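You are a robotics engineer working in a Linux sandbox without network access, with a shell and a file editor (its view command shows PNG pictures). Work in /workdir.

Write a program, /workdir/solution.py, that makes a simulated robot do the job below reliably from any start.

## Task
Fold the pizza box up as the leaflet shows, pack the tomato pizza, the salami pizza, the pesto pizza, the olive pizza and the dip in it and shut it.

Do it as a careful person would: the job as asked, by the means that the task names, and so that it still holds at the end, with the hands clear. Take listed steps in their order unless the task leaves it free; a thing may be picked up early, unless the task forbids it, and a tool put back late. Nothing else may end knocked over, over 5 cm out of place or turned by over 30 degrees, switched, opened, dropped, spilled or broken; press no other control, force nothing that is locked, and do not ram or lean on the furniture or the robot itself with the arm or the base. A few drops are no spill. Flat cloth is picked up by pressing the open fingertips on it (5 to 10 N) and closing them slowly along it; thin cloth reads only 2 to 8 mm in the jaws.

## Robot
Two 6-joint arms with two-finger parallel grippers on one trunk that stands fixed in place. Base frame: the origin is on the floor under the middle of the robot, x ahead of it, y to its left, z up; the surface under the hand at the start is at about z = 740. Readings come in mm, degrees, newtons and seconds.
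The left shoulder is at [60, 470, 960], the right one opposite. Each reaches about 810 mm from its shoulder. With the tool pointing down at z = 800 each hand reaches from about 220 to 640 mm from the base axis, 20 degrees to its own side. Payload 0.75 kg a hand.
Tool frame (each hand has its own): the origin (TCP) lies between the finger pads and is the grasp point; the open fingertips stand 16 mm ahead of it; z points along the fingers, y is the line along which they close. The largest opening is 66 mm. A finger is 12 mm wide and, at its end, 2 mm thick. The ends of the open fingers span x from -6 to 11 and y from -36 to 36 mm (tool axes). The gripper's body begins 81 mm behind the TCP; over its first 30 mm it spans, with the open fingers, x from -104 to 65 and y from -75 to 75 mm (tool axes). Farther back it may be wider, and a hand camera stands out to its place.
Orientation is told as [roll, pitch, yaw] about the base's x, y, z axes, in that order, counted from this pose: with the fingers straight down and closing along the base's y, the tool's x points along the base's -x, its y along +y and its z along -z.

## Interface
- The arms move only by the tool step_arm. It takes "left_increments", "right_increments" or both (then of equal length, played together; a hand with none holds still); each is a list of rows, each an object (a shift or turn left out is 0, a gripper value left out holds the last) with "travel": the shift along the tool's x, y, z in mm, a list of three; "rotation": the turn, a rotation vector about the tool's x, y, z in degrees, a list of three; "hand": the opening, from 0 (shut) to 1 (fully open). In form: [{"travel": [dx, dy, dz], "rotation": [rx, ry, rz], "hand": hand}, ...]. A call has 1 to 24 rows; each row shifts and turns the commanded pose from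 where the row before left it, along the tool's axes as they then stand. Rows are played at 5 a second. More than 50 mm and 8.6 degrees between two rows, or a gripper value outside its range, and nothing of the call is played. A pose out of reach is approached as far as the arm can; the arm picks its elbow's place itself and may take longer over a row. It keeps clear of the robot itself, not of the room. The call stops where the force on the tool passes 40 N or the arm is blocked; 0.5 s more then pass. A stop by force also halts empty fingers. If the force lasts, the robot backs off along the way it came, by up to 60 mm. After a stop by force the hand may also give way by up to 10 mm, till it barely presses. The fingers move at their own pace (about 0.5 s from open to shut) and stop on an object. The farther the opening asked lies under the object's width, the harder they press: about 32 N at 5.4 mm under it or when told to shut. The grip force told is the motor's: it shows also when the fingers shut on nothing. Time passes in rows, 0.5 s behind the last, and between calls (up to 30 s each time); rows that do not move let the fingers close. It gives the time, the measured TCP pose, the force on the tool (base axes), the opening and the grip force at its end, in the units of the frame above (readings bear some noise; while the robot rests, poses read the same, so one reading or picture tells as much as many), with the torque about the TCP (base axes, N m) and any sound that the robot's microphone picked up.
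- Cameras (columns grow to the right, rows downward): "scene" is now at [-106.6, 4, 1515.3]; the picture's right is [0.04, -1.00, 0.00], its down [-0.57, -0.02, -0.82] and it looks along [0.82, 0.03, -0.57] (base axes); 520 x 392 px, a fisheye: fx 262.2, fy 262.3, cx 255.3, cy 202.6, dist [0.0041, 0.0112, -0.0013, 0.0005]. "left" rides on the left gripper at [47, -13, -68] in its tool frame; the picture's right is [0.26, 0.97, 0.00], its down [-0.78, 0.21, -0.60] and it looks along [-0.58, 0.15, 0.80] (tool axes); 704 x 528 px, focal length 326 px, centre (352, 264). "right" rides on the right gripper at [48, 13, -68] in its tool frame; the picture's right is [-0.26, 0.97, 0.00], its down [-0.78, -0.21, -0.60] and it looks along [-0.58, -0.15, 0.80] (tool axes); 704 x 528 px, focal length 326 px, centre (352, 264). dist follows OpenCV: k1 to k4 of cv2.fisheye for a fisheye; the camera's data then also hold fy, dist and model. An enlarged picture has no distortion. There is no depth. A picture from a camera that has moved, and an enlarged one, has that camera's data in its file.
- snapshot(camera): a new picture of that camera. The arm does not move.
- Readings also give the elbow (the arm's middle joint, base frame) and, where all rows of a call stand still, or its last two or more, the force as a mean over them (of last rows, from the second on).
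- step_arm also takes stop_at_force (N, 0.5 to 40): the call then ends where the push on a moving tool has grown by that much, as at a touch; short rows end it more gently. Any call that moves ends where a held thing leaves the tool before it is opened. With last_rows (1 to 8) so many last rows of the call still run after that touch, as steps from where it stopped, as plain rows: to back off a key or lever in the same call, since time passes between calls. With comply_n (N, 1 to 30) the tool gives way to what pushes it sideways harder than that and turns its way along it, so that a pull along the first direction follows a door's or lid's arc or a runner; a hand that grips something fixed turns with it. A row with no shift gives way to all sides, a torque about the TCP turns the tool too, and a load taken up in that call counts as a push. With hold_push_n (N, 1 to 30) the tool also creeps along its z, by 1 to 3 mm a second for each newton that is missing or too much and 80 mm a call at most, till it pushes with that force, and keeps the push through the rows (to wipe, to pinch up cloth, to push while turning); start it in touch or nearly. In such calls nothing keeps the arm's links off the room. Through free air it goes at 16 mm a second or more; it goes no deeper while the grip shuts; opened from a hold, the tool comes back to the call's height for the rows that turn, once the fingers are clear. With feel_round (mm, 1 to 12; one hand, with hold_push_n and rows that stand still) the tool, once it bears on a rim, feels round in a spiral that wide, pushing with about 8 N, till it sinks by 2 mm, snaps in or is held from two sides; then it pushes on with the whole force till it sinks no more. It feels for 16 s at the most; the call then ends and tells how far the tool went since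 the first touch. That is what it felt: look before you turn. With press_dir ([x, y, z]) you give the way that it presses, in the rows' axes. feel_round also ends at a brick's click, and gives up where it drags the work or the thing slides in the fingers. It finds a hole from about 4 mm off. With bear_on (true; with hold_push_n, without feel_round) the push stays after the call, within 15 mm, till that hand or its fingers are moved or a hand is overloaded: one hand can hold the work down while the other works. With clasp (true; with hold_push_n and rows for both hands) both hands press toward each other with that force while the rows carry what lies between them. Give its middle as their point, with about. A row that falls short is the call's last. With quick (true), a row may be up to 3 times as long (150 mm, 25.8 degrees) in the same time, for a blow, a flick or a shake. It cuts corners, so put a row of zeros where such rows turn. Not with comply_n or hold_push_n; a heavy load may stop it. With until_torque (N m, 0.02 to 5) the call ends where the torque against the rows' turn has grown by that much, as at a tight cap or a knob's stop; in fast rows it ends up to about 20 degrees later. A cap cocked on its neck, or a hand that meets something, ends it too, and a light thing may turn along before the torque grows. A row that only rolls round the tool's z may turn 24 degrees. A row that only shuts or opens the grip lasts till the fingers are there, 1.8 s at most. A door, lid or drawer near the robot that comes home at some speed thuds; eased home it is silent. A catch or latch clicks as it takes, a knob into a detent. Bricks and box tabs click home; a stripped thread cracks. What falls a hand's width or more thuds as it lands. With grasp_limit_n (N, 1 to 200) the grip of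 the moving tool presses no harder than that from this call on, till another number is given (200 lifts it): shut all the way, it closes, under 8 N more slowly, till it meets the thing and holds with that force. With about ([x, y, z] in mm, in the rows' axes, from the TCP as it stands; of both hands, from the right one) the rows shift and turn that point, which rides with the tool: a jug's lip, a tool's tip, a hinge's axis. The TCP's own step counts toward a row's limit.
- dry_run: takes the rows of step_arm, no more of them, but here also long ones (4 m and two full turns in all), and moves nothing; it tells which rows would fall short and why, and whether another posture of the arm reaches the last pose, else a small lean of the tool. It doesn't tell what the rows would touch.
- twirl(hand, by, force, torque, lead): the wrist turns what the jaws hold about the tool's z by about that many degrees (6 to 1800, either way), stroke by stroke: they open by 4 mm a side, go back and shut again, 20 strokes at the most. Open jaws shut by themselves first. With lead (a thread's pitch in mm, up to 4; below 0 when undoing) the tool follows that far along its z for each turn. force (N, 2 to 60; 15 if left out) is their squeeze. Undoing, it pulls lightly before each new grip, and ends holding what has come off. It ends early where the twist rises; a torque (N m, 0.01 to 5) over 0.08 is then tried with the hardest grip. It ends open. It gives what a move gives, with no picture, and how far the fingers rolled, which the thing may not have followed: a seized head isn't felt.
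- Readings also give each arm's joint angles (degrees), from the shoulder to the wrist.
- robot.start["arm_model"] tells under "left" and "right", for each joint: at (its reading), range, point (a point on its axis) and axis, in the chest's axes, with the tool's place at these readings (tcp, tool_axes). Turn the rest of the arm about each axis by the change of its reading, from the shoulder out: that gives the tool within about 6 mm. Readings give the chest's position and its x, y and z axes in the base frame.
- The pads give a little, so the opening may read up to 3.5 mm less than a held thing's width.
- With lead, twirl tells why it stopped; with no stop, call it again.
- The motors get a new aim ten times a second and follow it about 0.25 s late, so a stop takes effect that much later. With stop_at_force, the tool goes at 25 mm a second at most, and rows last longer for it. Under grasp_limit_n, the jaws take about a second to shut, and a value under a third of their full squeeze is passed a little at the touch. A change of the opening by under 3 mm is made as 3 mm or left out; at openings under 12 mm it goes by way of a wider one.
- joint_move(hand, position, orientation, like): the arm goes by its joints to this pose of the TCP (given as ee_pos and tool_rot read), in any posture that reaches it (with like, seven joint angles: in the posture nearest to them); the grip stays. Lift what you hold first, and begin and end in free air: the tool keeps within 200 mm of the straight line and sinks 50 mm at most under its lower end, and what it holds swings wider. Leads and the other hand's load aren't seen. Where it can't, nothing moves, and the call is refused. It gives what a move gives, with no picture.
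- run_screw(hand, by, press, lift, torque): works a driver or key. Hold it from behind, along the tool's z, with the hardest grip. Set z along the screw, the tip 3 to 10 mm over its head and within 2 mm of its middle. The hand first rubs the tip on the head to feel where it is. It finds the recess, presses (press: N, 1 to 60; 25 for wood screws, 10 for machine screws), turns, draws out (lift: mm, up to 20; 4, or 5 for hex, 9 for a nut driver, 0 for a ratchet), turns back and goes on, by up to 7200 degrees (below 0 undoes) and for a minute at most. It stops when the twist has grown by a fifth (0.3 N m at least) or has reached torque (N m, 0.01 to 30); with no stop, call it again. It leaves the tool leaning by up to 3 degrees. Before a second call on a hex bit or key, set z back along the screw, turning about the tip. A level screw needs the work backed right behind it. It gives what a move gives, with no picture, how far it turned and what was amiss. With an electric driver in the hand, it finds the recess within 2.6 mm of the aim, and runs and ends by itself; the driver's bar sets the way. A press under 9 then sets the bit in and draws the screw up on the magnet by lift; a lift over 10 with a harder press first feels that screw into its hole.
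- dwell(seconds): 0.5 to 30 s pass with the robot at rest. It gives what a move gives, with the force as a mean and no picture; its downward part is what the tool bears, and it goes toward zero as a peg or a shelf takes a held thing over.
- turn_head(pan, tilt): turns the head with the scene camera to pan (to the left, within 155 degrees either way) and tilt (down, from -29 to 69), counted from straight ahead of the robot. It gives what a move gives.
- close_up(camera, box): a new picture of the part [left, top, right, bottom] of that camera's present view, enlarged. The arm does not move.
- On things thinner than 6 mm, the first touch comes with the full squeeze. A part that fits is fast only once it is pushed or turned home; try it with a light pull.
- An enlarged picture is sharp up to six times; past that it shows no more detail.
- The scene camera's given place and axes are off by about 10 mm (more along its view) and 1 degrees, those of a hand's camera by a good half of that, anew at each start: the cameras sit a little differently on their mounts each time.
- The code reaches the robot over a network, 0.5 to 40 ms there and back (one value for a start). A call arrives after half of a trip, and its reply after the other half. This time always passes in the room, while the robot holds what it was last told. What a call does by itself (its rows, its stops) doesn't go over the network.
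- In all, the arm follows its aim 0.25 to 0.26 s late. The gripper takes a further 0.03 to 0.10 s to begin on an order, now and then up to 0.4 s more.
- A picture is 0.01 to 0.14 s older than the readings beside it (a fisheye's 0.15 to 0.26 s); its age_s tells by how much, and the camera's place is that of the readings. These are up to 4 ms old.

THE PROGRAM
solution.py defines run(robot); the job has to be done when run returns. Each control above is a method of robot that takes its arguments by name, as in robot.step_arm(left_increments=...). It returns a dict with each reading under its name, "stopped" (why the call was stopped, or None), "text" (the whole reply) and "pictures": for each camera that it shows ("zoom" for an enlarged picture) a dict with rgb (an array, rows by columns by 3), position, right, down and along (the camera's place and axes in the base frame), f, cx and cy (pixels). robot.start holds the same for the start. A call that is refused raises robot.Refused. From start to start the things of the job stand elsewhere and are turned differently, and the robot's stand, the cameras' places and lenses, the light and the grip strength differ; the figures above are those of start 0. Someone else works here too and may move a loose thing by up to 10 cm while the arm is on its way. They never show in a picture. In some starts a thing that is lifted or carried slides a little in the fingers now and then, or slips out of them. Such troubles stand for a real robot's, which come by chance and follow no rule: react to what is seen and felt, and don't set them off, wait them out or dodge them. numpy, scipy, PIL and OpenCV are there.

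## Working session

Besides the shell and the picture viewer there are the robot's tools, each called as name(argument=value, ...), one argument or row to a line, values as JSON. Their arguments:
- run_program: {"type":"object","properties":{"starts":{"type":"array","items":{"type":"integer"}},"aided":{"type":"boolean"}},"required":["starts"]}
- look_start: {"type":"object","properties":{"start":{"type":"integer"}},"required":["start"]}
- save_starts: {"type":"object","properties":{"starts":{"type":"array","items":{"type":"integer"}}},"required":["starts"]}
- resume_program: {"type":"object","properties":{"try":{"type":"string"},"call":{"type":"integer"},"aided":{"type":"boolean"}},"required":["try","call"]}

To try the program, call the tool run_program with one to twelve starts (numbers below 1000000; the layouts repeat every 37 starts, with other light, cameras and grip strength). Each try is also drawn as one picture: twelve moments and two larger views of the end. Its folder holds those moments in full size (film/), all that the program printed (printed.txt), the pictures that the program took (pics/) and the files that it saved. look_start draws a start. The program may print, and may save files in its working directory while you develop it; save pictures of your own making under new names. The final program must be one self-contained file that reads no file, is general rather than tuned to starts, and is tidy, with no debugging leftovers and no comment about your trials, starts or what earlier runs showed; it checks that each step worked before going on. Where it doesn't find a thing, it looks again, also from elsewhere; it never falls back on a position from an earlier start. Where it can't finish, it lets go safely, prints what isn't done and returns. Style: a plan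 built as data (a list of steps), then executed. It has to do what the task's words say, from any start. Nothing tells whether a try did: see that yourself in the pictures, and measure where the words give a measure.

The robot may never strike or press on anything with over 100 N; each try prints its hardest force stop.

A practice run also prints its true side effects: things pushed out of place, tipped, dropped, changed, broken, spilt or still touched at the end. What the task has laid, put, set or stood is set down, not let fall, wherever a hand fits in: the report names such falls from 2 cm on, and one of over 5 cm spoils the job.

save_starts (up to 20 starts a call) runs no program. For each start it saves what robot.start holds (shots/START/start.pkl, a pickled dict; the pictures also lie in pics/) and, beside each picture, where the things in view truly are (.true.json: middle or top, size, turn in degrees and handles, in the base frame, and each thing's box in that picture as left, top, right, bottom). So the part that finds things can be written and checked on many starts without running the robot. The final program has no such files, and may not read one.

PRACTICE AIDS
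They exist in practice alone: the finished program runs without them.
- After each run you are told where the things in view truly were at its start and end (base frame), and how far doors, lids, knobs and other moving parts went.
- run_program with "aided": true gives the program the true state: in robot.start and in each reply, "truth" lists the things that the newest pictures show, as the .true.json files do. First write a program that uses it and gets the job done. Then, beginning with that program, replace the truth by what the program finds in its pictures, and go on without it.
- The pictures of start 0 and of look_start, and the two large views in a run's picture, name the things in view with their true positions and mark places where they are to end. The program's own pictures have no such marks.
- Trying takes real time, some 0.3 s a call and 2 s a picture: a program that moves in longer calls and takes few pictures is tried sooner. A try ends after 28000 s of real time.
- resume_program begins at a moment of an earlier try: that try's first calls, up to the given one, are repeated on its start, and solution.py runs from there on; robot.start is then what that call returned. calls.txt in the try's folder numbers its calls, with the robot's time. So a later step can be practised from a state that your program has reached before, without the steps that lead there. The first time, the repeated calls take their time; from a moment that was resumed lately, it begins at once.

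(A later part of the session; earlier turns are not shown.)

```bash
cd /workdir; cat src/d_cell.py src/z_plan.py
```

```text
from b_servo import *
from c_vision import *


# ---------------------------------------------------------------------------- the work place

PARKED = {hand: pose(DOWN, [260, -400 * s, 980]) for hand, s in SIDE.items()}
WATCHING = {'left': pose(rz(-90) @ DOWN, [330, 330, 1000]), 'right': pose(rz(90) @ DOWN, [330, -310, 920])}
HEAD_POSES = [(0, 50), (20, 45), (-20, 45)]
DECK_X, DECK_Z = 174.0, 836.0  # the hands must keep beyond or above this edge of the robot's stand
CLUTTER_Y, CLUTTER_Z = -385.0, 845.0  # the like for other people's things on the right of the table
BOARD = TABLE + 10
# Looks at the flat blank that tell an arm's errors: the point (u, v), the tool's tilt about x and y, its yaw and the distance.
SURVEY = {
    'left': [(60, 100, 0, 0, 90, 170), (0, 280, -45, 0, -45, 260), (60, 100, 30, -30, -90, 260), (60, 0, -45, 0, 90, 260),
             (-60, 200, 0, 45, -90, 260), (60, 280, 0, -30, -90, 210), (60, 100, -30, 30, -135, 260), (0, 200, 30, 0, 0, 210),
             (60, 200, 0, -45, 180, 210), (60, 280, -30, 30, -135, 260)],
    'right': [(60, 0, 0, 0, 180, 260), (60, -150, 45, 0, -135, 210), (60, -80, -30, -30, 90, 260), (-60, -80, 0, 45, 90, 260),
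              (60, 100, 20, -20, 45, 260), (0, -80, -30, -30, 180, 210), (0, 0, 45, 0, 45, 260), (60, 0, 30, 30, -45, 210),
              (60, -150, 0, -45, 180, 210), (60, -80, 45, 0, 180, 260)]}
USUAL_PLACE = on_table(325, -50, 0)
LOAD_BALLS = [(x, y, 10) for x in (-22, 0, 22) for y in (-16, 16)]


def hand_balls(hand, T, width):
    """Balls that stand for the fingers, the gripper and the forearm: their middles and radii."""
    finger = [(2.5, 1.5, 13, 3.5), (2.5, 4, 4, 6.5), (2, 7.5, -10, 10), (1, 12, -30, 15), (0, 15, -58, 21)]
    balls = [(x, s * (y + width / 2), z, r) for x, y, z, r in finger for s in (1, -1)]
    balls += [(0, y, -88, 23) for y in (-58, -20, 20, 58)] + [(52, 14 * SIDE[hand], -82, 18), (-92, 0, -118, 30), (-52, 0, -108, 25)]
    balls = np.array(balls + [(0, 0, z, 38) for z in (-125, -165, -205)], float)
    middles, q = apply(T, balls[:, :3]), inverse(hand, T)
    if q is None:
        return middles, balls[:, 3]
    elbow, wrist = chain(hand, q)[1][2:4]
    return np.vstack([middles, np.linspace(wrist, elbow, 7)]), np.append(balls[:, 3], [40] * 7)


def hands_apart(hand, T, width, other_pose, other_width):
    """How far the two hands and forearms keep from each other."""
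    (middles, radii), (others, their_radii) = hand_balls(hand, T, width), hand_balls(OTHER[hand], other_pose, other_width)
    return (norm(middles[:, None] - others, axis=2) - their_radii - radii[:, None]).min()


def off_deck(points):
    return outside(points[:, 0] - DECK_X, points[:, 2] - DECK_Z)


class Cell(Body):
    """The robot with what it knows of its own errors, the box, the board and the food."""

    def __init__(self, robot):
        super().__init__(robot)
        self.box, self.board, self.food = Box(USUAL_PLACE), None, {}
        self.head, self.head_mount, self.scene, self.notes = None, np.eye(4), None, {}
        self.felt = ()  # the creases whose angles the fingers have just felt

    # ------------------------------------------------------------------------ moving about

    def in_box(self, frame):
        return abs(apply(inv(self.box.frame), frame[:3, 3])[:2]).max() < 88

    def slid_to(self, goal):
        """Notes that the box has been slid, and what is in it."""
        move = goal @ inv(self.box.frame)
        self.food = {name: move @ frame if self.in_box(frame) else frame for name, frame in self.food.items()}
        self.box = Box(goal, self.box.angles)

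    def free_space(self, points, food=None):
        """How far each point is from the things on the right of the table, the board, and the food as given or anywhere on it."""
        x, y, z = points.T
        gaps = [outside(y - CLUTTER_Y, z - CLUTTER_Z)]
        if self.board:
            edge, slope, right_end, left_end = self.board
            before, beside = edge + slope * y - x, np.maximum(right_end - y, y - left_end)
            gaps.append(outside(before, beside, z - BOARD))
            gaps += [FOOD[name].distance(frame, points) for name, frame in food.items()] if food else [outside(before + 4, beside, z - BOARD - 28)]
        return np.min(gaps, axis=0)

    def clearance(self, hand, T, width):
        """How far the hand and forearm keep from the box, the table, the other hand and all else."""
        middles, radii = hand_balls(hand, T, width)
        other, load = self.arms[OTHER[hand]], self.arms[hand].load
        if load is not None:
            middles, radii = np.vstack([middles, apply(T @ load, LOAD_BALLS)]), np.append(radii, [12] * len(LOAD_BALLS))
        others, their_radii = hand_balls(other.hand, other.tool(), other.width)
        apart = (norm(middles[:, None] - others, axis=2) - their_radii).min(1) - 10
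        gaps = [self.box.distance(middles), middles[:, 2] - TABLE, self.free_space(middles, self.food), off_deck(middles), apart]
        return (np.min(gaps, axis=0) - radii).min()

    def ease(self, hand, poses, width):
        """How much is to spare in these poses, of the arm's range and of the space around the box."""
        told = [self.arms[hand].as_read(T) for T in poses]
        spare = [margin(hand, told) - 2]
        for T, command in zip(poses, told):
            middles, radii = hand_balls(hand, T, width)
            pushing = apply(shift(-4, 0, -30) @ command @ inv(T), middles)
            spare.append((np.minimum(self.free_space(middles), off_deck(pushing)) - radii).min())
        return min(spare)

    def route(self, hand, T, height):
        """Poses that lead to T at no less than this height, with the wrist turning by its joints on the way across."""
        arm = self.arms[hand]
        A, B = (up(P, max(height - P[2, 3], 0)) for P in (arm.goal, T))
        a, b = inverse(hand, inv(arm.base) @ A, arm.aimed), inverse(hand, inv(arm.base) @ B)
        if a is None or b is None:
            return None
        n = int(max(norm(B[:3, 3] - A[:3, 3]) / 35, abs(b - a).max() / 8)) + 1
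        across = [pose((arm.base @ forward(hand, a + t * (b - a)))[:3, :3], A[:3, 3] + t * (B[:3, 3] - A[:3, 3]))
                  for t in np.arange(1, n + 1) / n]
        poses = [row.pose for row in line(arm.goal, [A])] + across + [row.pose for row in line(B, [T])]
        return poses if all(inverse(hand, inv(arm.base) @ P) is not None for P in poses) else None

    def travel(self, hand, T, width=None, **options):
        """To T by the lowest route that keeps clear of things."""
        arm, best = self.arms[hand], (-np.inf, None)
        opening = arm.width if width is None else width
        wanted = min(15, self.clearance(hand, arm.goal, opening) - 1, self.clearance(hand, T, opening) - 1)
        for height in (0, 835, 870, 910, 960, 1010):
            poses = self.route(hand, T, height)
            if poses:
                best = max(best, (min(self.clearance(hand, P, opening) for P in poses), poses), key=lambda option: option[0])
            if best[0] >= wanted:
                break
        if best[1] is None:
            raise Trouble(f'the {hand} hand has no way there')
        self.play({hand: [Row(P, width, ZERO) for P in best[1]]}, **options)

    def withdraw(self, *hands, to=WATCHING):
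        """The hands go where they hide little and their cameras face the box."""
        for hand in hands:
            if not np.allclose(self.arms[hand].goal, to[hand]) or self.arms[hand].width < OPEN - 2:
                self.travel(hand, to[hand])
                self.play({hand: [Row(to[hand], OPEN)]}, squeeze=200)
            if not self.arms[hand].known:
                self.regain_track(hand)
                self.move(hand, [to[hand]])

    def back_out(self, hand):
        """Unless it is shut, the hand opens wide, away from its lower finger, and backs out the way that is most clear.

        A fingertip that lies slantwise on the card is first stood up a little, lest it take the card along.
        """
        arm = self.arms[hand]
        T, widths = arm.tool(), span(arm.width, OPEN if arm.width > 1 else 0, 8)
        upper = np.clip(2 * T[2, 1], -1, 1)
        tip = apply(T, TIP - [0, upper * arm.width / 2, 0])
        poses, push = [T @ shift(0, upper * (width - arm.width) / 2, 0) for width in widths], ZERO
        if tip[2] < TABLE + 8 and abs(T[2, 1]) > 0.5:
            poses, push = poses + [about(tip, np.cross(T[:3, 2], -EZ), angle) @ poses[-1] for angle in (5, 10)], -3 * EZ
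        opening, T = [Row(P, width, push) for P, width in zip(poses + poses[-1:], [None, *widths, None, None])], poses[-1]
        exits = [up(back(T, d), dz) for d, dz in ((60, 0), (45, 35), (0, 60))]
        exits = [P for P in exits if margin(hand, [arm.as_read(P)]) > -10] or exits[-1:]
        out = max(exits, key=lambda P: sum(min(self.clearance(hand, between(T, P, t), widths[-1]), 10) for t in (0.2, 0.5, 1)))
        self.play({hand: opening + line(T, [out], mm=15)}, squeeze=200)

    def recover(self):
        """After trouble both hands get clear and withdraw. One that holds the box down goes last."""
        for _ in range(4):
            with suppress(Trouble):
                for arm in sorted(self.arms.values(), key=lambda arm: -arm.width):
                    if self.clearance(arm.hand, arm.tool(), arm.width) < 25:
                        self.back_out(arm.hand)
                return self.withdraw(*SIDE)
        raise Trouble('the hands do not get clear')

    # ------------------------------------------------------------------------ looking

    def turn_head(self, pan, tilt):
        if self.head != (pan, tilt):
            self.call('turn_head', pan=pan, tilt=tilt)
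            self.wait(2.5)
            self.head, self.scene = (pan, tilt), self.call('snapshot', camera='scene')['pictures']['scene']

    def head_view(self, points, border=8):
        """A close-up of the part of the head's view that holds these points."""
        q = apply(inv(stated_camera(self.scene) @ self.head_mount), points)
        r = np.hypot(q[:, 0], q[:, 1])
        xy = [self.scene['cx'], self.scene['cy']] + self.scene['f'] * q[:, :2] * (np.arctan2(r, q[:, 2]) / (r + 1e-6))[:, None]
        part = np.clip([xy.min(0) - border, xy.max(0) + border], 0, [519, 391])
        picture = self.call('close_up', camera='scene', box=[int(x) for x in part.ravel()])['pictures']['zoom']
        return View(picture, stated_camera(picture) @ self.head_mount)

    def hand_view(self, hand):
        picture = self.call('snapshot', camera=hand)['pictures'][hand]
        return View(picture, self.arms[hand].tool() @ self.arms[hand].mount)

    def table_view(self):
        return self.head_view([[x, y, TABLE] for x in (200, 660) for y in (-430, 450)], border=0)

    def fit_box(self, views, watched, reach):
        """Fits the box near where it was. `watched` lists groups of creases, with their ranges, that may have turned."""
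        steady = ~carried_by(watched)
        box = search_place(views, self.box, reach, reach / 4, np.clip(reach / 5, 3, 10), steady)
        box = Fit(views, box, ON_TABLE, radii=(8, 5, 3) if reach > 30 else (4, 2.5), among=steady).box
        for i, group in enumerate(watched):
            group = {name: box.angles[name] + np.array([-20, 20]) if name in self.felt else limits for name, limits in group.items()}
            box = search_angles(views, box, group, carried_by([group]) & ~carried_by(watched[i + 1:]))
        creases = {name: 5 if any(name in group for group in watched) else 1 for name in CREASES if abs(box.angles[name]) > 3}
        return Fit(views, box, (0.01, 0.01, 1, 3, 3, 0.01), creases, radii=(3, 2, 1.5, 1.5))

    def look(self, watched=(), hands=()):
        """Measures the box anew; where it isn't found, with more cameras, farther about and with the head turned."""
        views = [self.head_view(self.box.edges())] + [self.hand_view(hand) for hand in hands]
        fit = self.fit_box(views, watched, 15)
        for head in HEAD_POSES:
            if fit.sound(70):
                break
            self.turn_head(*head)
            views = [self.table_view()] + [self.hand_view(hand) for hand in SIDE]
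            self.turn_head(*HEAD_POSES[0])
            fit = max([self.fit_box(views, watched, reach) for reach in (15, 130)], key=lambda f: f.matched.sum() - 3 * f.missing.sum())
        if fit.matched.sum() < 50:
            raise Trouble('the box is not to be seen')
        self.box = fit.box
        return fit

    def confirm(self, *hands):
        """A last look before a hand closes in. The box may have shifted a little, but not been moved away."""
        before = self.box.frame
        self.look(hands=hands)
        if norm(apply(self.box.frame, [[0, -150, 0], [0, 250, 0]]) - apply(before, [[0, -150, 0], [0, 250, 0]]), axis=1).max() > 14:
            raise Trouble('the box has been moved')

    # ------------------------------------------------------------------------ learning the robot's errors

    def sight_blank(self):
        """The blank as the head's stated pose has it."""
        for head in HEAD_POSES:
            self.turn_head(*head)
            view = self.table_view()
            rough = Fit([view], search_place([view], Box(USUAL_PLACE), 170, 42, 10), (0.01, 0.01, 10, 20, 20, 0.01), radii=(15, 10, 6, 4)).box
            if Fit([view], rough, (0.7, 0.7, 2, 30, 30, 15)).sound(90):
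                return rough
        raise Trouble('the flat blank is not to be seen')

    def survey_pose(self, hand, look):
        """The pose for one look of the survey, shifted toward the usual place as far as the arm needs."""
        u, v, tilt_x, tilt_y, yaw, distance = look
        R = rotation([tilt_x, tilt_y, 0]) @ rz(yaw) @ DOWN
        for share in (1, 0.75, 0.5, 0.25, 0):
            T = tool_at(R, apply(between(USUAL_PLACE, self.box.frame, share), [u, v, 0]),
                        apply(self.arms[hand].mount, [0, -0.25 * distance, distance]))
            if margin(hand, [T]) > 14 and 250 < T[0, 3] < 500 and T[1, 3] * SIDE[hand] < 300 and back(T, 130)[0, 3] > 190:
                break
        return T

    def survey(self, hand):
        """Pictures of the blank from many postures, each with the arm's reading."""
        arm, sightings = self.arms[hand], []
        poses = [self.survey_pose(hand, look) for look in SURVEY[hand]]
        while poses:
            self.travel(hand, poses.pop(int(np.argmin([abs(inverse(hand, T) - arm.aimed).max() for T in poses]))))
            sightings.append(Sighting(arm, self.call('snapshot', camera=hand)['pictures'][hand], self.box))
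        self.withdraw(hand, to=PARKED)
        return sightings

    def calibrate(self):
        """Learns the errors of both arms and all cameras from the flat blank, and where that lies."""
        for hand, arm in self.arms.items():
            self.regain_track(hand)
            arm.offsets, arm.base, self.head_mount = np.zeros(6), np.eye(4), np.eye(4)
            arm.mount = inv(arm.reading) @ stated_camera(self.call('snapshot', camera=hand)['pictures'][hand])
        self.withdraw(*SIDE, to=PARKED)
        self.box = self.sight_blank()
        sightings = self.survey('left') + self.survey('right')
        self.turn_head(*HEAD_POSES[0])
        edges = self.box.edges()
        views = [self.head_view(edges[part]) for part in (EDGE_POINTS[:, 1] < 100, EDGE_POINTS[:, 1] > 60)]
        seen = Fit(views, self.box, (0.7, 0.7, 2, 30, 30, 15), radii=(10, 6, 4, 3, 2, 1.5, 1.5))
        if not seen.sound(120):
            raise Trouble('the blank was moved during the survey')
        errors = solve_errors(sightings, self.box.frame)
        self.box = Box(on_table(*errors[:3]))
        for hand, arm in self.arms.items():
            arm.offsets, arm.base, askew = arm_errors(hand, errors)
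            arm.mount, arm.goal = arm.mount @ askew, arm.tool()
        self.head_mount = inv(views[0].camera) @ self.box.frame @ inv(seen.box.frame) @ views[0].camera
        self.board = find_board(self.table_view())


def arm_errors(hand, errors):
    """From the solved vector: the joints' offsets, the shoulder's misplacement and the hand camera's."""
    own, root = errors[3:].reshape(2, 18)[list(SIDE).index(hand)], shift(*shoulder(hand))
    return own[:6], root @ twist(own[6:12]) @ inv(root), twist(own[12:])


class Sighting:
    """One hand camera's picture of the flat blank, and where that lies as seen from the camera."""

    def __init__(self, arm, picture, box):
        self.hand, self.picture, self.q, self.mount = arm.hand, picture, arm.q, arm.mount
        view = View(picture, arm.tool() @ arm.mount)
        self.measure(view, search_place([view], box, 72, 10, 8), (3, 3, 5, 30, 30, 12), (20, 14, 10, 7, 5, 3, 2, 1.5, 1.5))

    def measure(self, view, box, loose, radii):
        fit = Fit([view], box, loose, radii=radii)
        self.seen, self.sound = inv(view.camera) @ fit.box.frame, fit.sound(60)
        tool = inv(self.mount @ self.seen)
        carry = np.kron(np.eye(2), tool[:3, :3])
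        carry[3:, :3] = np.radians(np.cross(tool[:3, 3], tool[:3, :3].T).T)
        play = carry @ np.diag([0.12] * 3 + [0.35] * 3) ** 2 @ carry.T
        self.weight = np.linalg.cholesky(inv(inv(fit.information + 1e-4 * np.eye(6)) + play)).T

    def camera(self, errors):
        offsets, base, askew = arm_errors(self.hand, errors)
        return base @ forward(self.hand, self.q + offsets) @ self.mount @ askew

    def misfit(self, errors):
        return self.weight @ twist_of(inv(self.camera(errors) @ self.seen) @ on_table(*errors[:3]))


def solve_errors(sightings, rough):
    """The blank's place and both arms' errors that agree best with all sightings."""
    doubt = np.tile([2] * 6 + [0.3] * 3 + [2] * 3 + [0.6] * 3 + [4, 4, 7], 2)

    def solve(start, loss):
        misfits = lambda x: np.concatenate([s.misfit(x) for s in sightings if s.sound] + [x[3:] / doubt])
        return least_squares(misfits, start, loss=loss, f_scale=2.5, max_nfev=15).x

    errors = solve(solve(np.r_[rough[:2, 3], yaw_of(rough), np.zeros(36)], 'soft_l1'), 'cauchy')
    for s in sightings:
        s.measure(View(s.picture, s.camera(errors)), Box(on_table(*errors[:3])), (1, 1, 1, 4, 4, 4), (5, 3, 2, 1.5, 1.5))
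    errors = solve(errors, 'cauchy')
    for hand in SIDE:
        if sum(s.sound and norm(s.misfit(errors)) < 5 for s in sightings if s.hand == hand) < 7:
            raise Trouble(f'the {hand} hand\'s pictures of the blank do not agree')
    return errors


def find_board(view):
    """The foot of the dark board's near edge: x at y = 0, its slope, and the y of both its ends."""
    corner, half = np.array([410, -450]), np.array([100, 430])
    green = view.colours(shift(*(corner + half), TABLE), level_grid(half, 1))[..., 1]
    dark = green[25:] < 0.52 * np.minimum(green[:-25], np.nanmedian(green[:60]))
    y = np.flatnonzero(dark.any(0))
    x, y = dark.argmax(0)[y] + 25 + corner[0], y + corner[1]
    lines = [(slope, np.histogram(x - slope * y, np.arange(430, 620, 3))) for slope in np.arange(-0.2, 0.2, 0.005)]
    slope, (counts, bins) = max(lines, key=lambda option: option[1][0].max())
    on = abs(x - slope * y - bins[counts.argmax()] - 1.5) < 3
    if on.sum() < 200:
        raise Trouble('the board is not to be seen')
    return (*np.polyfit(y[on], x[on], 1)[::-1], *np.percentile(y[on], [0.5, 99.5]))
from h_shutting import *


# ---------------------------------------------------------------------------- the plan

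# A step is tried until `done`, at most `tries` times. Before each go the box is put in `place`; after it,
# the creases in `watch` are measured, group by group, within the ranges given, and `check` looks at the rest.
Step = namedtuple('Step', 'name done act place watch tries check', defaults=(None, (), 4, None))


def reached(least, *creases):
    return lambda cell: sum(cell.box.angles[name] for name in creases) >= least


def central(needs):
    return Place(358, -32, 2, 30, needs)


def side_steps():
    sides = {'far': FAR_SIDE, 'near': NEAR_SIDE}
    for side, hinge in sides.items():
        yield Step(f'raise the {side} side', reached(56, side + ' side'), partial(lift_panel, hinge),
                   central(partial(lifting_needs, hinge)), [{side + ' side': (0, 95)}], 12)
    for side, hinge in sides.items():
        watch = [{side + ' side': (45, 110)}] + [{f'{side} {end} ear': (-60, 10)} for end in ('front', 'back')]
        yield Step(f'square the {side} side', reached(87, side + ' side'), partial(square_side, hinge),
                   central(partial(squaring_needs, hinge)), watch, 8)
    for end, side in product(('front', 'back'), sides):
        name = f'{side} {end} ear'
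        yield Step(f'fold in the {name}', reached(86.5, name), partial(fold_ear, side, end),
                   central(partial(ear_needs, side, end)), [{side + ' side': (75, 105)}, {name: (-60, 115)}])


def front_steps():
    walls = [{'front wall': (0, 100)}, {'wall top': (0, 100), 'inner wall': (0, 115)}]
    yield Step('lift the inner wall', reached(14, *INNER_WALL.creases), partial(lift_panel, INNER_WALL),
               central(partial(lifting_needs, INNER_WALL)), [{'inner wall': (0, 70)}], 6)
    yield Step('raise the front wall', reached(38, 'front wall'), raise_front_wall,
               central(raising_needs), [{'front wall': (0, 80), 'inner wall': (0, 60)}])
    yield Step('roll the inner wall in and lock its tabs', locked, lock_front_wall, central(rolling_needs), walls, 5)


def lid_steps():
    lid = {'back wall': (0, 100), 'lid': (-20, 40)}
    yield Step('lift the flap', reached(18, 'flap'), partial(lift_panel, FLAP),
               Place(358, -128, 2, 12, partial(lifting_needs, FLAP)), [{'flap': (0, 70)}], 6)
    yield Step('raise the back wall and the lid', reached(24, 'back wall'), raise_lid, central(lid_needs), [lid, {'flap': (0, 70)}])
    for side, yaw in (('far', 0), ('near', -10)):
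        yield Step(f'fold in the {side} wing', reached(87, side + ' wing'), partial(fold_wing, side), Place(358, -32, yaw, 30, partial(wing_needs, side)),
                   [{'back wall': (15, 80)}, {side + ' wing': (-10, 115)}, {'flap': (-15, 45)}], 6)
    yield Step('fold the flap', reached(38, 'flap'), fold_flap, Place(358, -32, -4, 30, flap_needs), [{'back wall': (15, 80)}, {'flap': (-15, 90)}])


def all_packed(names, cell):
    return all(packed(cell, name) for name in names)


def packing_steps():
    place = Place(338, -35, 4, 25, lambda cell: [])
    yield Step('find the food', lambda cell: len(cell.food) == len(FOOD), lambda cell: None, place, check=find_food)
    for i, name in enumerate(FOOD):
        names = list(FOOD)[:i + 1]
        yield Step(f'pack the {name}', partial(all_packed, names), partial(pack, names), place, tries=7, check=find_food)


PLAN = [Step('find the blank and learn the robot\'s errors', lambda cell: cell.board is not None, Cell.calibrate, tries=3),
        *side_steps(), *front_steps(), *lid_steps(), *packing_steps(),
        Step('shut the box', is_shut, shut, Place(338, -35, 4, 30, shutting_needs), [{'back wall': (25, 95), 'lid': (-5, 100)}, {'flap': (20, 100)}])]


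def attempt(cell, step):
    """One go at a step, and a look at what came of it."""
    cell.felt = ()
    try:
        if step.place:
            put_in_place(cell, step.place)
        step.act(cell)
        cell.withdraw(*SIDE)
    except Trouble as trouble:
        print(f'{step.name}: {trouble}')
        cell.recover()
    if cell.board:
        cell.look(step.watch, SIDE)
    if step.check:
        step.check(cell)


def carry_out(cell, step):
    for _ in range(step.tries):
        if not step.done(cell):
            attempt(cell, step)
    return step.done(cell)


def run(robot):
    cell, to_do = Cell(robot), list(PLAN)
    try:
        while to_do and carry_out(cell, to_do[0]):
            to_do.pop(0)
    except Trouble as trouble:
        print(f'{to_do[0].name}: {trouble}')
        with suppress(Trouble):
            cell.recover()
    print('Not done: ' + '; '.join(step.name for step in to_do) if to_do else 'The box is folded, packed and shut.')
```

```bash
cd /workdir; cat lg.sh; W=190 ./lg.sh 114 86 | awk '$1>=939' | head -90
```

```text
#!/bin/bash
# lg.sh RUN START [pattern] : the log without travel lines
f=$(ls -d /workdir/runs/$(printf %03d $1)_start$2*/ | head -1)log.txt
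if [ -z "$3" ]; then grep -v "^[0-9]* \(travel\|withdraw\|settle\|turn_head\)" $f | cut -c1-${W:-140}; else grep "$3" $f | cut -c1-${W:-140}; fi
939 HELD l face1 lean22 dx0.0 dz0.0 unseen
940 carry l:e[-0.5  0.1  0.3] F[ 1. -0.  0.] w44.5 g2.9 oli377,26,769,97,17 
941 carry l:e[-0.2  0.8  1.4] F[-0.  0.  4.] w44.5 g3.3 fbe=87 oli377,27,755,94,8 
942 let_go l:e[ 0.5 -0.1  0.7] F[ 1. -3. -2.] w55.8 g0.0 oli378,27,752,94,0 
943 let_go l:e[ 0.5 -0.8  0.8] F[ 2. -4. -1.] w55.8 g0.1  
949 LOOK [337.6 -35.2 740. ] 3.4 d[ 0.6 -4.2] -0.6 m627/28 rms0.40 iw=102.1(93) bw=31.2(34) lid=2.9(-1)
950 ==== RESULT 925 pack the olive pizza ok t2673
950 ==== ATTEMPT pack the dip fw=89 wt=86 iw=93 bw=34 flap=48 fs=89 ffe=90 fbe=87 fwg=90 ns=90 nfe=90 nbe=89 nwg=96 box337,-31,741,4,0
954 close_in l:e[-1.5  1.4 -1.8] F[-4.  1.  1.] w65.6 g0.1 dip571,66,763,86,0 
956 pack l:e[ 0.7 -1.2  1.3] F[ 4. -2. -2.] w0.0 g8.8  
957 pack l:e[ 0.7 -1.2  1.6] F[ 3. -3. -2.] w0.0 g8.9  
958 back_out l:e[ 0.8 -0.   0.5] F[ 4. -3. -1.] w0.0 g8.8  
963 LOOK [337.5 -35.1 740. ] 3.4 d[ 0.5 -4.1] -0.6 m646/27 rms0.41 iw=102.3(93) bw=31.3(34) lid=2.9(-1)
969 ==== RESULT 950 pack the dip  t2734
969 ==== ATTEMPT pack the dip fw=89 wt=86 iw=93 bw=34 flap=48 fs=89 ffe=90 fbe=87 fwg=90 ns=90 nfe=90 nbe=89 nwg=96 box337,-31,741,4,0
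977 close_in l:e[-1.2  0.1  0.3] F[ 0. -0.  2.] w66.0 g0.0  
978 pack l:e[-1.4  0.8 -1.8] F[-3.  3.  4.] w44.2 g5.4 dip570,66,763,86,0 
979 pack l:e[-1.4  0.8 -1.8] F[-4.  1.  4.] w44.2 g5.6 dip571,66,763,86,0 
981 carry l:e[ 0.5 -0.7  0.4] F[ 1. -2. -2.] w44.2 g5.4 dip573,65,816,86,0 
983 carry l:e[-0.1 -0.3  0.3] F[ 2. -3.  1.] w0.0 g19.2  
994 LOOK [337.4 -35.3 740. ] 3.4 d[ 0.4 -4.3] -0.6 m618/26 rms0.38 iw=102.5(93) bw=31.3(34) lid=2.9(-1)
1000 ==== RESULT 969 pack the dip  t2828
1000 ==== ATTEMPT pack the dip fw=89 wt=86 iw=93 bw=34 flap=48 fs=89 ffe=90 fbe=87 fwg=90 ns=90 nfe=90 nbe=89 nwg=96 box337,-31,741,4,0
1008 close_in l:e[-3.4  2.4 -4.8] F[-5.  4.  1.] w65.6 g0.1  
1011 pack l:e[ 1.6 -0.6  3.3] F[ 1. -1.  1.] w44.5 g3.0 dip570,62,764,88,0 
1012 pack l:e[ 1.7 -0.7  3.4] F[ 1. -1.  0.] w44.5 g3.8  
1014 carry l:e[ 1.  -1.2  7.1] F[-1.  2. -2.] w29.2 g0.0 dip585,102,771,65,78 stopped in row 5 (left hand): the held thing left the tool; the commanded pose is now the measured one
1015 carry l:e[0.1 0.  0.6] F[ 1. -1.  1.] w0.0 g6.2  
1027 LOOK [337.3 -35.2 740. ] 3.4 d[ 0.3 -4.2] -0.6 m625/28 rms0.38 iw=102.7(93) bw=31.3(34) lid=2.9(-1)
1050 ==== RESULT 1000 pack the dip  t2916
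1050 ==== ATTEMPT pack the dip fw=89 wt=86 iw=93 bw=34 flap=48 fs=89 ffe=90 fbe=87 fwg=90 ns=90 nfe=90 nbe=89 nwg=96 box337,-31,741,4,0
1057 LOOK [337.4 -35.2 740. ] 3.4 d[ 0.4 -4.2] -0.6 m626/26 rms0.39 iw=102.7(93) bw=31.3(34) lid=2.9(-1)
1080 ==== RESULT 1050 pack the dip  t2972
1080 ==== ATTEMPT pack the dip fw=89 wt=86 iw=93 bw=34 flap=48 fs=89 ffe=90 fbe=87 fwg=90 ns=90 nfe=90 nbe=89 nwg=96 box337,-31,741,4,0
1087 LOOK [337.4 -35.1 740. ] 3.4 d[ 0.4 -4.1] -0.6 m621/28 rms0.41 iw=102.8(93) bw=31.3(34) lid=2.9(-1)
1110 ==== RESULT 1080 pack the dip  t3031
1110 ==== ATTEMPT pack the dip fw=89 wt=86 iw=93 bw=34 flap=48 fs=89 ffe=90 fbe=87 fwg=90 ns=90 nfe=90 nbe=89 nwg=96 box337,-31,741,4,0
1117 LOOK [337.4 -35.1 740. ] 3.4 d[ 0.4 -4.1] -0.6 m624/27 rms0.41 iw=102.8(93) bw=31.3(34) lid=2.9(-1)
1140 ==== RESULT 1110 pack the dip  t3091
1140 ==== ATTEMPT pack the dip fw=89 wt=86 iw=93 bw=34 flap=48 fs=89 ffe=90 fbe=87 fwg=90 ns=90 nfe=90 nbe=89 nwg=96 box337,-31,741,4,0
1147 LOOK [337.4 -35.1 740. ] 3.4 d[ 0.4 -4.1] -0.6 m637/28 rms0.41 iw=102.7(93) bw=31.3(34) lid=2.9(-1)
1170 ==== RESULT 1140 pack the dip  t3152
1170 END fw=89 wt=86 iw=93 bw=34 flap=48 fs=89 ffe=90 fbe=87 fwg=90 ns=90 nfe=90 nbe=89 nwg=96 box337,-31,741,4,0
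```

```bash
cd /workdir; ls runs/114_start86 | head -30; grep -n "^9[5-9][0-9] \|^10[01][0-9] " runs/114_start86/log.txt | cut -c1-220; cat runs/114_start86/printed.txt | cut -c1-300
```

```text
calls.txt
ck_0.pkl
ck_100.pkl
ck_1000.pkl
ck_1050.pkl
ck_1080.pkl
ck_1110.pkl
ck_1140.pkl
ck_128.pkl
ck_155.pkl
ck_174.pkl
ck_221.pkl
ck_250.pkl
ck_281.pkl
ck_298.pkl
ck_319.pkl
ck_352.pkl
ck_379.pkl
ck_398.pkl
ck_426.pkl
ck_445.pkl
ck_468.pkl
ck_487.pkl
ck_520.pkl
ck_551.pkl
ck_573.pkl
ck_621.pkl
ck_662.pkl
ck_68.pkl
ck_694.pkl
851:950 ==== RESULT 925 pack the olive pizza ok t2673
852:950 ==== ATTEMPT pack the dip fw=89 wt=86 iw=93 bw=34 flap=48 fs=89 ffe=90 fbe=87 fwg=90 ns=90 nfe=90 nbe=89 nwg=96 box337,-31,741,4,0
853:951 travel l:e[-1.6  0.3 -0.2] F[-4.  4. -0.] w65.6 g0.1  
854:953 travel l:e[-1.1 -0.6 -0.1] F[-5.  4.  0.] w65.6 g0.1  
855:954 close_in l:e[-1.5  1.4 -1.8] F[-4.  1.  1.] w65.6 g0.1 dip571,66,763,86,0 
856:955 settle l:e[-0.  -0.2 -0.5] F[-1.  1. -1.] w65.6 g0.1  
857:956 pack l:e[ 0.7 -1.2  1.3] F[ 4. -2. -2.] w0.0 g8.8  
858:957 pack l:e[ 0.7 -1.2  1.6] F[ 3. -3. -2.] w0.0 g8.9  
859:958 back_out l:e[ 0.8 -0.   0.5] F[ 4. -3. -1.] w0.0 g8.8  
860:959 travel l:e[-0.1 -1.1  2.3] F[ 2. -2. -0.] w0.0 g8.4  
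861:960 withdraw l:e[-1.4 -1.4  2.2] F[ 2. -2. -1.] w66.0 g0.0  
862:963 LOOK [337.5 -35.1 740. ] 3.4 d[ 0.5 -4.1] -0.6 m646/27 rms0.41 iw=102.3(93) bw=31.3(34) lid=2.9(-1)
863:965 travel l:e[ 1.2 -0.   0.9] F[ 2. -1.  0.] w66.0 g0.0  
864:966 withdraw l:e[ 1.  -0.   0.8] F[ 3. -1.  0.] w66.0 g0.1  
865:967 travel r:e[1.  0.4 1.8] F[3. 2. 0.] w66.0 g0.1  
866:968 withdraw r:e[ 0.4 -0.1  1.5] F[2. 1. 0.] w66.0 g0.1  
867:969 ==== RESULT 950 pack the dip  t2734
868:969 ==== ATTEMPT pack the dip fw=89 wt=86 iw=93 bw=34 flap=48 fs=89 ffe=90 fbe=87 fwg=90 ns=90 nfe=90 nbe=89 nwg=96 box337,-31,741,4,0
869:970 travel r:e[ 1.3 -0.5  1. ] F[-2. -1. -0.] w66.0 g0.1  
870:971 withdraw r:e[1.4 0.  1.1] F[-2. -1.  0.] w66.0 g0.0  
871:972 travel l:e[-195.3  221.9   76.6] F[-3.  2.  0.] w66.0 g0.0  
872:973 travel l:e[-90.3 105.8  51.2] F[-3.  2.  1.] w66.0 g0.1  
873:974 travel l:e[ 0.2 -0.1  2.1] F[-0.  1.  1.] w66.0 g0.1  
874:976 travel l:e[-0.2 -0.2 -0.2] F[-5.  4. -0.] w66.0 g0.0  
875:977 close_in l:e[-1.2  0.1  0.3] F[ 0. -0.  2.] w66.0 g0.0  
876:978 pack l:e[-1.4  0.8 -1.8] F[-3.  3.  4.] w44.2 g5.4 dip570,66,763,86,0 
877:979 pack l:e[-1.4  0.8 -1.8] F[-4.  1.  4.] w44.2 g5.6 dip571,66,763,86,0 
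878:981 carry l:e[ 0.5 -0.7  0.4] F[ 1. -2. -2.] w44.2 g5.4 dip573,65,816,86,0 
879:982 travel l:e[212.9  84.6  23.3] F[ 2. -2.  0.] w24.8 g0.1 dip570,62,763,88,0 stopped in row 6 (left hand): the held thing left the tool; the commanded pose is now the measured one
880:983 carry l:e[-0.1 -0.3  0.3] F[ 2. -3.  1.] w0.0 g19.2  
881:984 travel l:e[-1.3 -2.6 -1.5] F[ 3. -1.  0.] w0.0 g18.9  
882:985 withdraw l:e[-2.1 -1.4 -1.7] F[ 4. -2.  0.] w65.6 g0.1  
883:987 withdraw l:e[-0.2  0.3 -0.4] F[ 2. -1. -1.] w65.6 g0.0  
884:988 travel r:e[ 1.1  0.4 -0.9] F[3. 1. 1.] w66.0 g0.2  
885:989 withdraw r:e[ 0.9  0.4 -0.9] F[ 4.  2. -1.] w66.0 g0.0  
886:991 withdraw r:e[-0.8 -0.2  0.1] F[ 0. -0. -2.] w66.0 g0.0  
887:994 LOOK [337.4 -35.3 740. ] 3.4 d[ 0.4 -4.3] -0.6 m618/26 rms0.38 iw=102.5(93) bw=31.3(34) lid=2.9(-1)
888:996 travel l:e[ 1.  -0.5 -0.2] F[ 2. -1. -1.] w65.6 g0.0  
889:997 withdraw l:e[ 0.9 -0.4 -0.3] F[ 3.  0. -0.] w65.6 g0.1  
890:998 travel r:e[0.2 0.1 0.1] F[2. 1. 0.] w66.0 g0.0  
891:999 withdraw r:e[-0.2 -0.5  0.5] F[3. 1. 1.] w66.0 g0.1  
892:1000 ==== RESULT 969 pack the dip  t2828
893:1000 ==== ATTEMPT pack the dip fw=89 wt=86 iw=93 bw=34 flap=48 fs=89 ffe=90 fbe=87 fwg=90 ns=90 nfe=90 nbe=89 nwg=96 box337,-31,741,4,0
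894:1001 travel r:e[ 0.3 -0.7  0.8] F[-2. -2.  1.] w66.0 g0.2  
895:1002 withdraw r:e[ 0.5 -0.5  0.9] F[-2. -2. -0.] w66.0 g0.1  
896:1003 travel l:e[-195.   225.3   75.9] F[-2.  1. -1.] w65.6 g0.0  
897:1004 travel l:e[-88.8 107.5  50. ] F[-2.  3. -0.] w65.6 g0.0  
898:1005 travel l:e[ 1.6 -0.4 -0.2] F[ 1. -1.  1.] w65.6 g0.0  
899:1007 travel l:e[ 1.3 -0.9 -1.6] F[ 2. -1.  1.] w65.6 g0.0  
900:1008 close_in l:e[-3.4  2.4 -4.8] F[-5.  4.  1.] w65.6 g0.1  
901:1009 settle l:e[-1.4  1.3 -1.6] F[ 2. -2. -1.] w65.6 g0.1  
902:1010 settle l:e[0.2 0.1 0.2] F[-0.  1. -0.] w65.6 g0.0  
903:1011 pack l:e[ 1.6 -0.6  3.3] F[ 1. -1.  1.] w44.5 g3.0 dip570,62,764,88,0 
904:1012 pack l:e[ 1.7 -0.7  3.4] F[ 1. -1.  0.] w44.5 g3.8  
905:1014 carry l:e[ 1.  -1.2  7.1] F[-1.  2. -2.] w29.2 g0.0 dip585,102,771,65,78 stopped in row 5 (left hand): the held thing left the tool; the commanded pose is now the measured one
906:1015 carry l:e[0.1 0.  0.6] F[ 1. -1.  1.] w0.0 g6.2  
907:1016 travel l:e[ 124.7 -139.8  -84.6] F[ 4. -3. -2.] w0.0 g6.5  
908:1017 travel l:e[-0.1 -1.1 -0.9] F[ 3. -2.  0.] w0.0 g6.3  
909:1018 withdraw l:e[-0.6 -0.4 -1.6] F[ 3. -2.  1.] w66.0 g0.0  
pack the dip: the dip is not in the fingers
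pack the dip: stopped in row 6 (left hand): the held thing left the tool; the commanded pose is now the measured one
pack the dip: stopped in row 5 (left hand): the held thing left the tool; the commanded pose is now the measured one
pack the dip: the dip is not where it was
pack the dip: the dip is not where it was
pack the dip: the dip is not where it was
pack the dip: the dip is not where it was
MB 191 calls 1170 first not done: pack the dip
```

```bash
cd /workdir; awk '$1>=985 && $1<=1075' runs/114_start38/log.txt | cut -c1-220; cat runs/114_start38/printed.txt | cut -c1-300
```

```text
985 pack r:e[2.2 1.9 8.5] F[-3. -1. -0.] w47.4 g3.3 pes614,-152,761,-90,0 
986 pack r:e[ 2.8  2.8 11.1] F[-2. -2.  0.] w42.2 g2.5 pes616,-151,760,-91,0 
988 carry r:e[  1.4   1.4 -17.3] F[ 3.  1. -1.] w28.5 g0.0 pes616,-151,759,-91,0 stopped in row 4 (right hand): the held thing left the tool; the commanded pose is now the measured one
989 carry r:e[0.2 0.3 0.2] F[3. 2. 0.] w0.0 g10.6  
990 travel l:e[-0.2 -0.5 -2.4] F[ 4. -1.  1.] w65.9 g0.1  
991 withdraw l:e[-0.3 -0.5 -2.4] F[ 3. -1.  0.] w65.9 g0.1  
993 withdraw l:e[ 0.3  0.2 -0.9] F[ 1. -0. -1.] w65.9 g0.0  
994 travel r:e[136.9  80.8 -59.9] F[ 5.  2. -0.] w0.0 g11.4  
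995 travel r:e[-0.5  0.6 -0.1] F[ 3.  2. -0.] w0.0 g11.5  
996 withdraw r:e[-2.1 -0.1 -0.8] F[3. 2. 0.] w65.9 g0.1  
998 withdraw r:e[-1.1  0.  -0.9] F[-3. -2. -2.] w65.9 g0.0  
1001 LOOK [340.4 -34.4 740. ] 2.3 d[-4.6  0.6] 0.3 m621/13 rms0.38 wt=91.6(81) iw=100.9(98)
1003 travel l:e[ 1.1 -0.6  0.3] F[ 3. -2.  2.] w65.9 g0.1  
1004 withdraw l:e[ 1.  -0.6  0.2] F[ 3. -1.  0.] w65.9 g0.1  
1005 travel r:e[0.8 2.  1.1] F[ 3.  2. -0.] w65.9 g0.0  
1006 withdraw r:e[0.7 1.9 0.9] F[3. 2. 1.] w65.9 g0.1  
1007 ==== RESULT 978 pack the pesto pizza  t2930
1007 ==== ATTEMPT pack the pesto pizza fw=90 wt=81 iw=98 bw=36 flap=47 fs=89 ffe=90 fbe=89 fwg=87 ns=90 nfe=90 nbe=89 nwg=89 box345,-35,741,2,0
1008 travel l:e[-2.7  0.7 -0.4] F[-3.  2. -1.] w65.9 g0.0  
1009 withdraw l:e[-2.5  0.6 -0.3] F[-2.  2. -1.] w65.9 g0.1  
1010 travel r:e[-1.6 -1.  -4.3] F[-6. -2. -0.] w65.9 g0.0  
1012 travel r:e[-0.9 -1.8 -3.7] F[-7. -2. -0.] w65.9 g0.1  
1013 close_in r:e[-2.3 -0.5 -2.7] F[-6. -2.  1.] w65.9 g0.2  
1014 settle r:e[-0.3  0.4 -0.1] F[-3. -1.  0.] w65.9 g0.1  
1015 pack r:e[-0.2  0.8 -1.5] F[7. 2. 2.] w48.8 g1.7 pes616,-151,759,-92,0 
1016 pack r:e[-0.4  0.6 -0.9] F[ 0. -0.  0.] w42.2 g4.9 pes615,-151,760,-92,0 
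1018 carry r:e[-1.6 -0.1  0.4] F[-1. -1. -2.] w42.2 g4.5 pes614,-152,810,-91,0 
1019 travel r:e[0.8 0.6 2.2] F[ 3.  4. -0.] w42.2 g4.7 pes383,-68,836,-91,22 
1020 LOOK [341.  -34.1 740. ] 2.4 d[-4.   0.9] 0.4 m326/0 rms0.31 wt=91.6(81) iw=100.9(98)
1021 HELD r face1 lean28 dx-0.0 dz0.3 
1022 carry r:e[-0.9 -0.6 -0.5] F[1. 1. 0.] w42.2 g4.5 pes391,-76,773,-91,22 
1023 carry r:e[ 0.6 -1.   0.7] F[-0. -0.  3.] w42.2 g4.9 pes392,-77,760,-89,12 
1024 let_go r:e[-0.3 -0.4  1.8] F[ 4.  3. -1.] w53.3 g0.1 pes391,-78,752,-88,0 
1025 let_go r:e[-1.2  0.5  0.6] F[ 2.  3. -2.] w53.3 g0.0  
1026 travel r:e[ 19.9 110.4 -33.4] F[ 2.  3. -0.] w53.3 g0.0  
1027 travel r:e[-0.7  1.   1.5] F[ 3.  2. -1.] w53.3 g0.1  
1028 withdraw r:e[-1.  -0.2  1.7] F[ 3.  2. -0.] w65.9 g0.1  
1031 LOOK [340.3 -34.4 740. ] 2.4 d[-4.7  0.6] 0.4 m648/17 rms0.35 wt=91.3(81) iw=100.7(98)
1032 ==== RESULT 1007 pack the pesto pizza ok t2986
1032 ==== ATTEMPT pack the olive pizza fw=90 wt=81 iw=98 bw=36 flap=47 fs=89 ffe=90 fbe=89 fwg=87 ns=90 nfe=90 nbe=89 nwg=89 box345,-35,741,2,0
1033 travel r:e[-4.7  0.5 -1.6] F[-6. -1. -1.] w65.9 g0.0  
1035 travel r:e[-2.2  0.4 -1.9] F[-6. -3. -0.] w65.9 g0.0  
1036 close_in r:e[-3.6 -0.5 -3.5] F[-2. -1.  1.] w65.9 g0.0  
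1037 settle r:e[ 0.5  0.6 -1. ] F[-0. -0. -1.] w65.9 g0.1  
1038 pack r:e[3.4 1.3 2.7] F[ 3.  0. -0.] w46.6 g5.3 oli610,-250,760,-96,0 
1039 pack r:e[2.9 0.6 1.7] F[-2. -1.  1.] w41.8 g1.9 oli610,-251,759,-96,0 
1041 carry r:e[ 0.3 -0.  -1.5] F[-0.  0. -2.] w42.2 g3.5 oli607,-251,806,-96,0 
1042 travel r:e[-4.  -1.3 -3.1] F[-2. -2.  0.] w42.2 g4.2 oli303,4,825,-87,11 
1043 LOOK [340.9 -34.2 740. ] 2.4 d[-4.1  0.8] 0.4 m339/0 rms0.33 wt=91.3(81) iw=100.7(98)
1044 HELD r face-1 lean15 dx0.0 dz0.0 unseen
1045 carry r:e[-1.5  0.3 -1.2] F[-1. -0.  0.] w26.3 g0.1 oli295,9,752,-87,0 stopped in row 6 (right hand): the held thing left the tool; the commanded pose is now the measured one
1046 carry r:e[ 0.5 -0.8 -0.4] F[ 1.  1. -0.] w20.0 g0.0  stopped in row 1 (right hand): the held thing left the tool; the commanded pose is now the measured one
1047 carry r:e[ 0.1 -0.1 -0.1] F[ 2.  3. -0.] w0.0 g3.8  
1048 back_out r:e[-0.   0.5 -1.2] F[ 2.  4. -0.] w0.0 g4.0  
1049 travel l:e[0.9 0.2 0.3] F[ 4. -1.  1.] w65.9 g0.1  
1050 withdraw l:e[0.8 0.3 0.2] F[ 2. -1.  1.] w65.9 g0.0  
1052 withdraw l:e[-0.   0.8 -0. ] F[ 3. -2.  0.] w65.9 g0.2  
1053 travel r:e[ 0.5  2.2 -1.4] F[ 3.  2. -1.] w0.0 g3.5  
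1054 withdraw r:e[-0.9 -0.3 -1.5] F[ 2.  1. -1.] w65.9 g0.1  
1056 withdraw r:e[-0.2  0.3  1. ] F[3. 2. 0.] w65.9 g0.0  
1059 LOOK [340.2 -34.5 740. ] 2.3 d[-4.8  0.5] 0.3 m638/21 rms0.36 wt=91.3(81) iw=100.8(98)
1060 ==== RESULT 1032 pack the olive pizza ok t3040
1060 ==== ATTEMPT pack the dip fw=90 wt=81 iw=98 bw=36 flap=47 fs=89 ffe=90 fbe=89 fwg=87 ns=90 nfe=90 nbe=89 nwg=89 box345,-35,741,2,0
1061 travel r:e[ 1.8 -0.2 -2.2] F[-6. -2. -0.] w65.9 g0.0  
1063 travel r:e[ 1.2  0.2 -1.8] F[-6. -2.  0.] w65.9 g0.1  
1064 close_in r:e[ 1.3 -0.1 -0.5] F[0. 0. 1.] w65.9 g0.0  
1065 pack r:e[ 1.1 -0.6 -1.9] F[1. 1. 4.] w44.4 g6.0 dip605,-340,763,-92,0 
1066 pack r:e[ 1.1 -0.6 -1.9] F[-1.  2.  5.] w44.4 g5.6  
1068 carry r:e[ 0.9 -0.4 -0.6] F[-1. -0. -2.] w44.4 g5.5 dip605,-340,814,-92,0 
1069 travel r:e[ 125.3 -152.7   -9. ] F[ 4.  2. -1.] w44.4 g5.7 dip475,-179,825,161,21 
1070 travel r:e[ 0.  -0.4 -2.7] F[-2. -3. -0.] w44.4 g5.3 dip346,-31,830,62,0 
1071 LOOK [340.9 -34.2 740. ] 2.4 d[-4.1  0.8] 0.4 m332/0 rms0.31 wt=91.3(81) iw=100.8(98)
1072 HELD r face1 lean15 dx-0.1 dz0.1 
1073 carry r:e[-1.1  0.3 -1.2] F[2. 1. 0.] w44.4 g5.3 dip345,-30,772,62,0 
1074 settle r:e[-0.7 -0.1 -1.5] F[ 1.  1. -2.] w44.4 g6.0 dip346,-30,771,62,0 
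1075 settle r:e[-0.5 -0.5 -1. ] F[-1. -0. -1.] w44.4 g6.0  
pack the pesto pizza: stopped in row 4 (right hand): the held thing left the tool; the commanded pose is now the measured one
pack the olive pizza: stopped in row 6 (right hand): the held thing left the tool; the commanded pose is now the measured one
MB 193 calls 1119 first not done: None
```

```bash
cd /workdir; ls runs/114_start86 | grep -v ck_; ls runs | tail -25; awk '$1>=976 && $1<=984' runs/114_start86/calls.txt | cut -c1-400; awk '$1>=1008 && $1<=1016' runs/114_start86/calls.txt | cut -c1-300; cat fin.py
```

```text
calls.txt
film
film.png
log.txt
pics
printed.txt
solution.py
112_start47
112_start49
112_start51
112_start55
112_start56
113_start37
113_start38
113_start45
113_start46
113_start48
113_start50
113_start51
113_start52
113_start54
113_start55
114_start37
114_start38
114_start76
114_start77
114_start79
114_start81
114_start84
114_start86
114_start88
114_start93
976 1593.5 s step_arm
977 1595.7 s step_arm
978 1598.0 s step_arm
979 1599.3 s step_arm
980 1599.3 s snapshot
981 1601.1 s step_arm
982 1603.7 s step_arm
983 1605.8 s step_arm
984 1611.2 s step_arm
1008 1652.8 s step_arm
1009 1653.5 s step_arm
1010 1654.3 s step_arm
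1011 1656.4 s step_arm
1012 1657.7 s step_arm
1013 1657.7 s snapshot
1014 1659.9 s step_arm
1015 1662.1 s step_arm
1016 1665.7 s step_arm
#!/usr/bin/env python3
"""fin.py RUN : per start, the attempts per step, the food's last true places in the box and the end state"""
import sys,glob,re,numpy as np,collections
for d in sorted(glob.glob(f'/workdir/runs/{int(sys.argv[1]):03d}_start*'),key=lambda d:int(d.split('start')[-1])):
    L=open(d+'/log.txt').read().split('\n'); print('==',d.split('/')[-1],open(d+'/printed.txt').read().strip().replace('\n',' / ')[:700])
    n=collections.Counter(re.sub(r' (?:[a-z]+=|box\d).*','',l.split('ATTEMPT ')[1]).strip() for l in L if 'ATTEMPT' in l)
    print('   repeats:',', '.join(f"{k.replace('the ','')} x{v}" for k,v in n.items() if v>1))
    sh=[l for l in L if 'ATTEMPT shut' in l]
    if sh:
        g=lambda k:[float(x) for x in re.search(k+r'(-?\d+,-?\d+,-?\d+,-?\d+,-?\d+)',sh[0]).group(1).split(',')]
        b=g(' box'); a=np.radians(b[3]); R=np.array([[np.cos(a),np.sin(a)],[-np.sin(a),np.cos(a)]]); out=[]
        head='\n'.join(L[:L.index(sh[0])])
        for k in ('tom','sal','pes','oli','dip'):
            m=re.findall(' '+k+r'(-?\d+,-?\d+,-?\d+,-?\d+,-?\d+)',head)
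            if m: f=[float(x) for x in m[-1].split(',')]; p=R@(np.array(f[:2])-b[:2]); out.append(f'{k} {p[0]:.0f},{p[1]:.0f} z{f[2]:.0f} y{(f[3]-b[3])%180-90:.0f} t{f[4]:.0f}')
        print('  ',' | '.join(out))
    print('  ',[l for l in L if ' END ' in l][-1:] )
```

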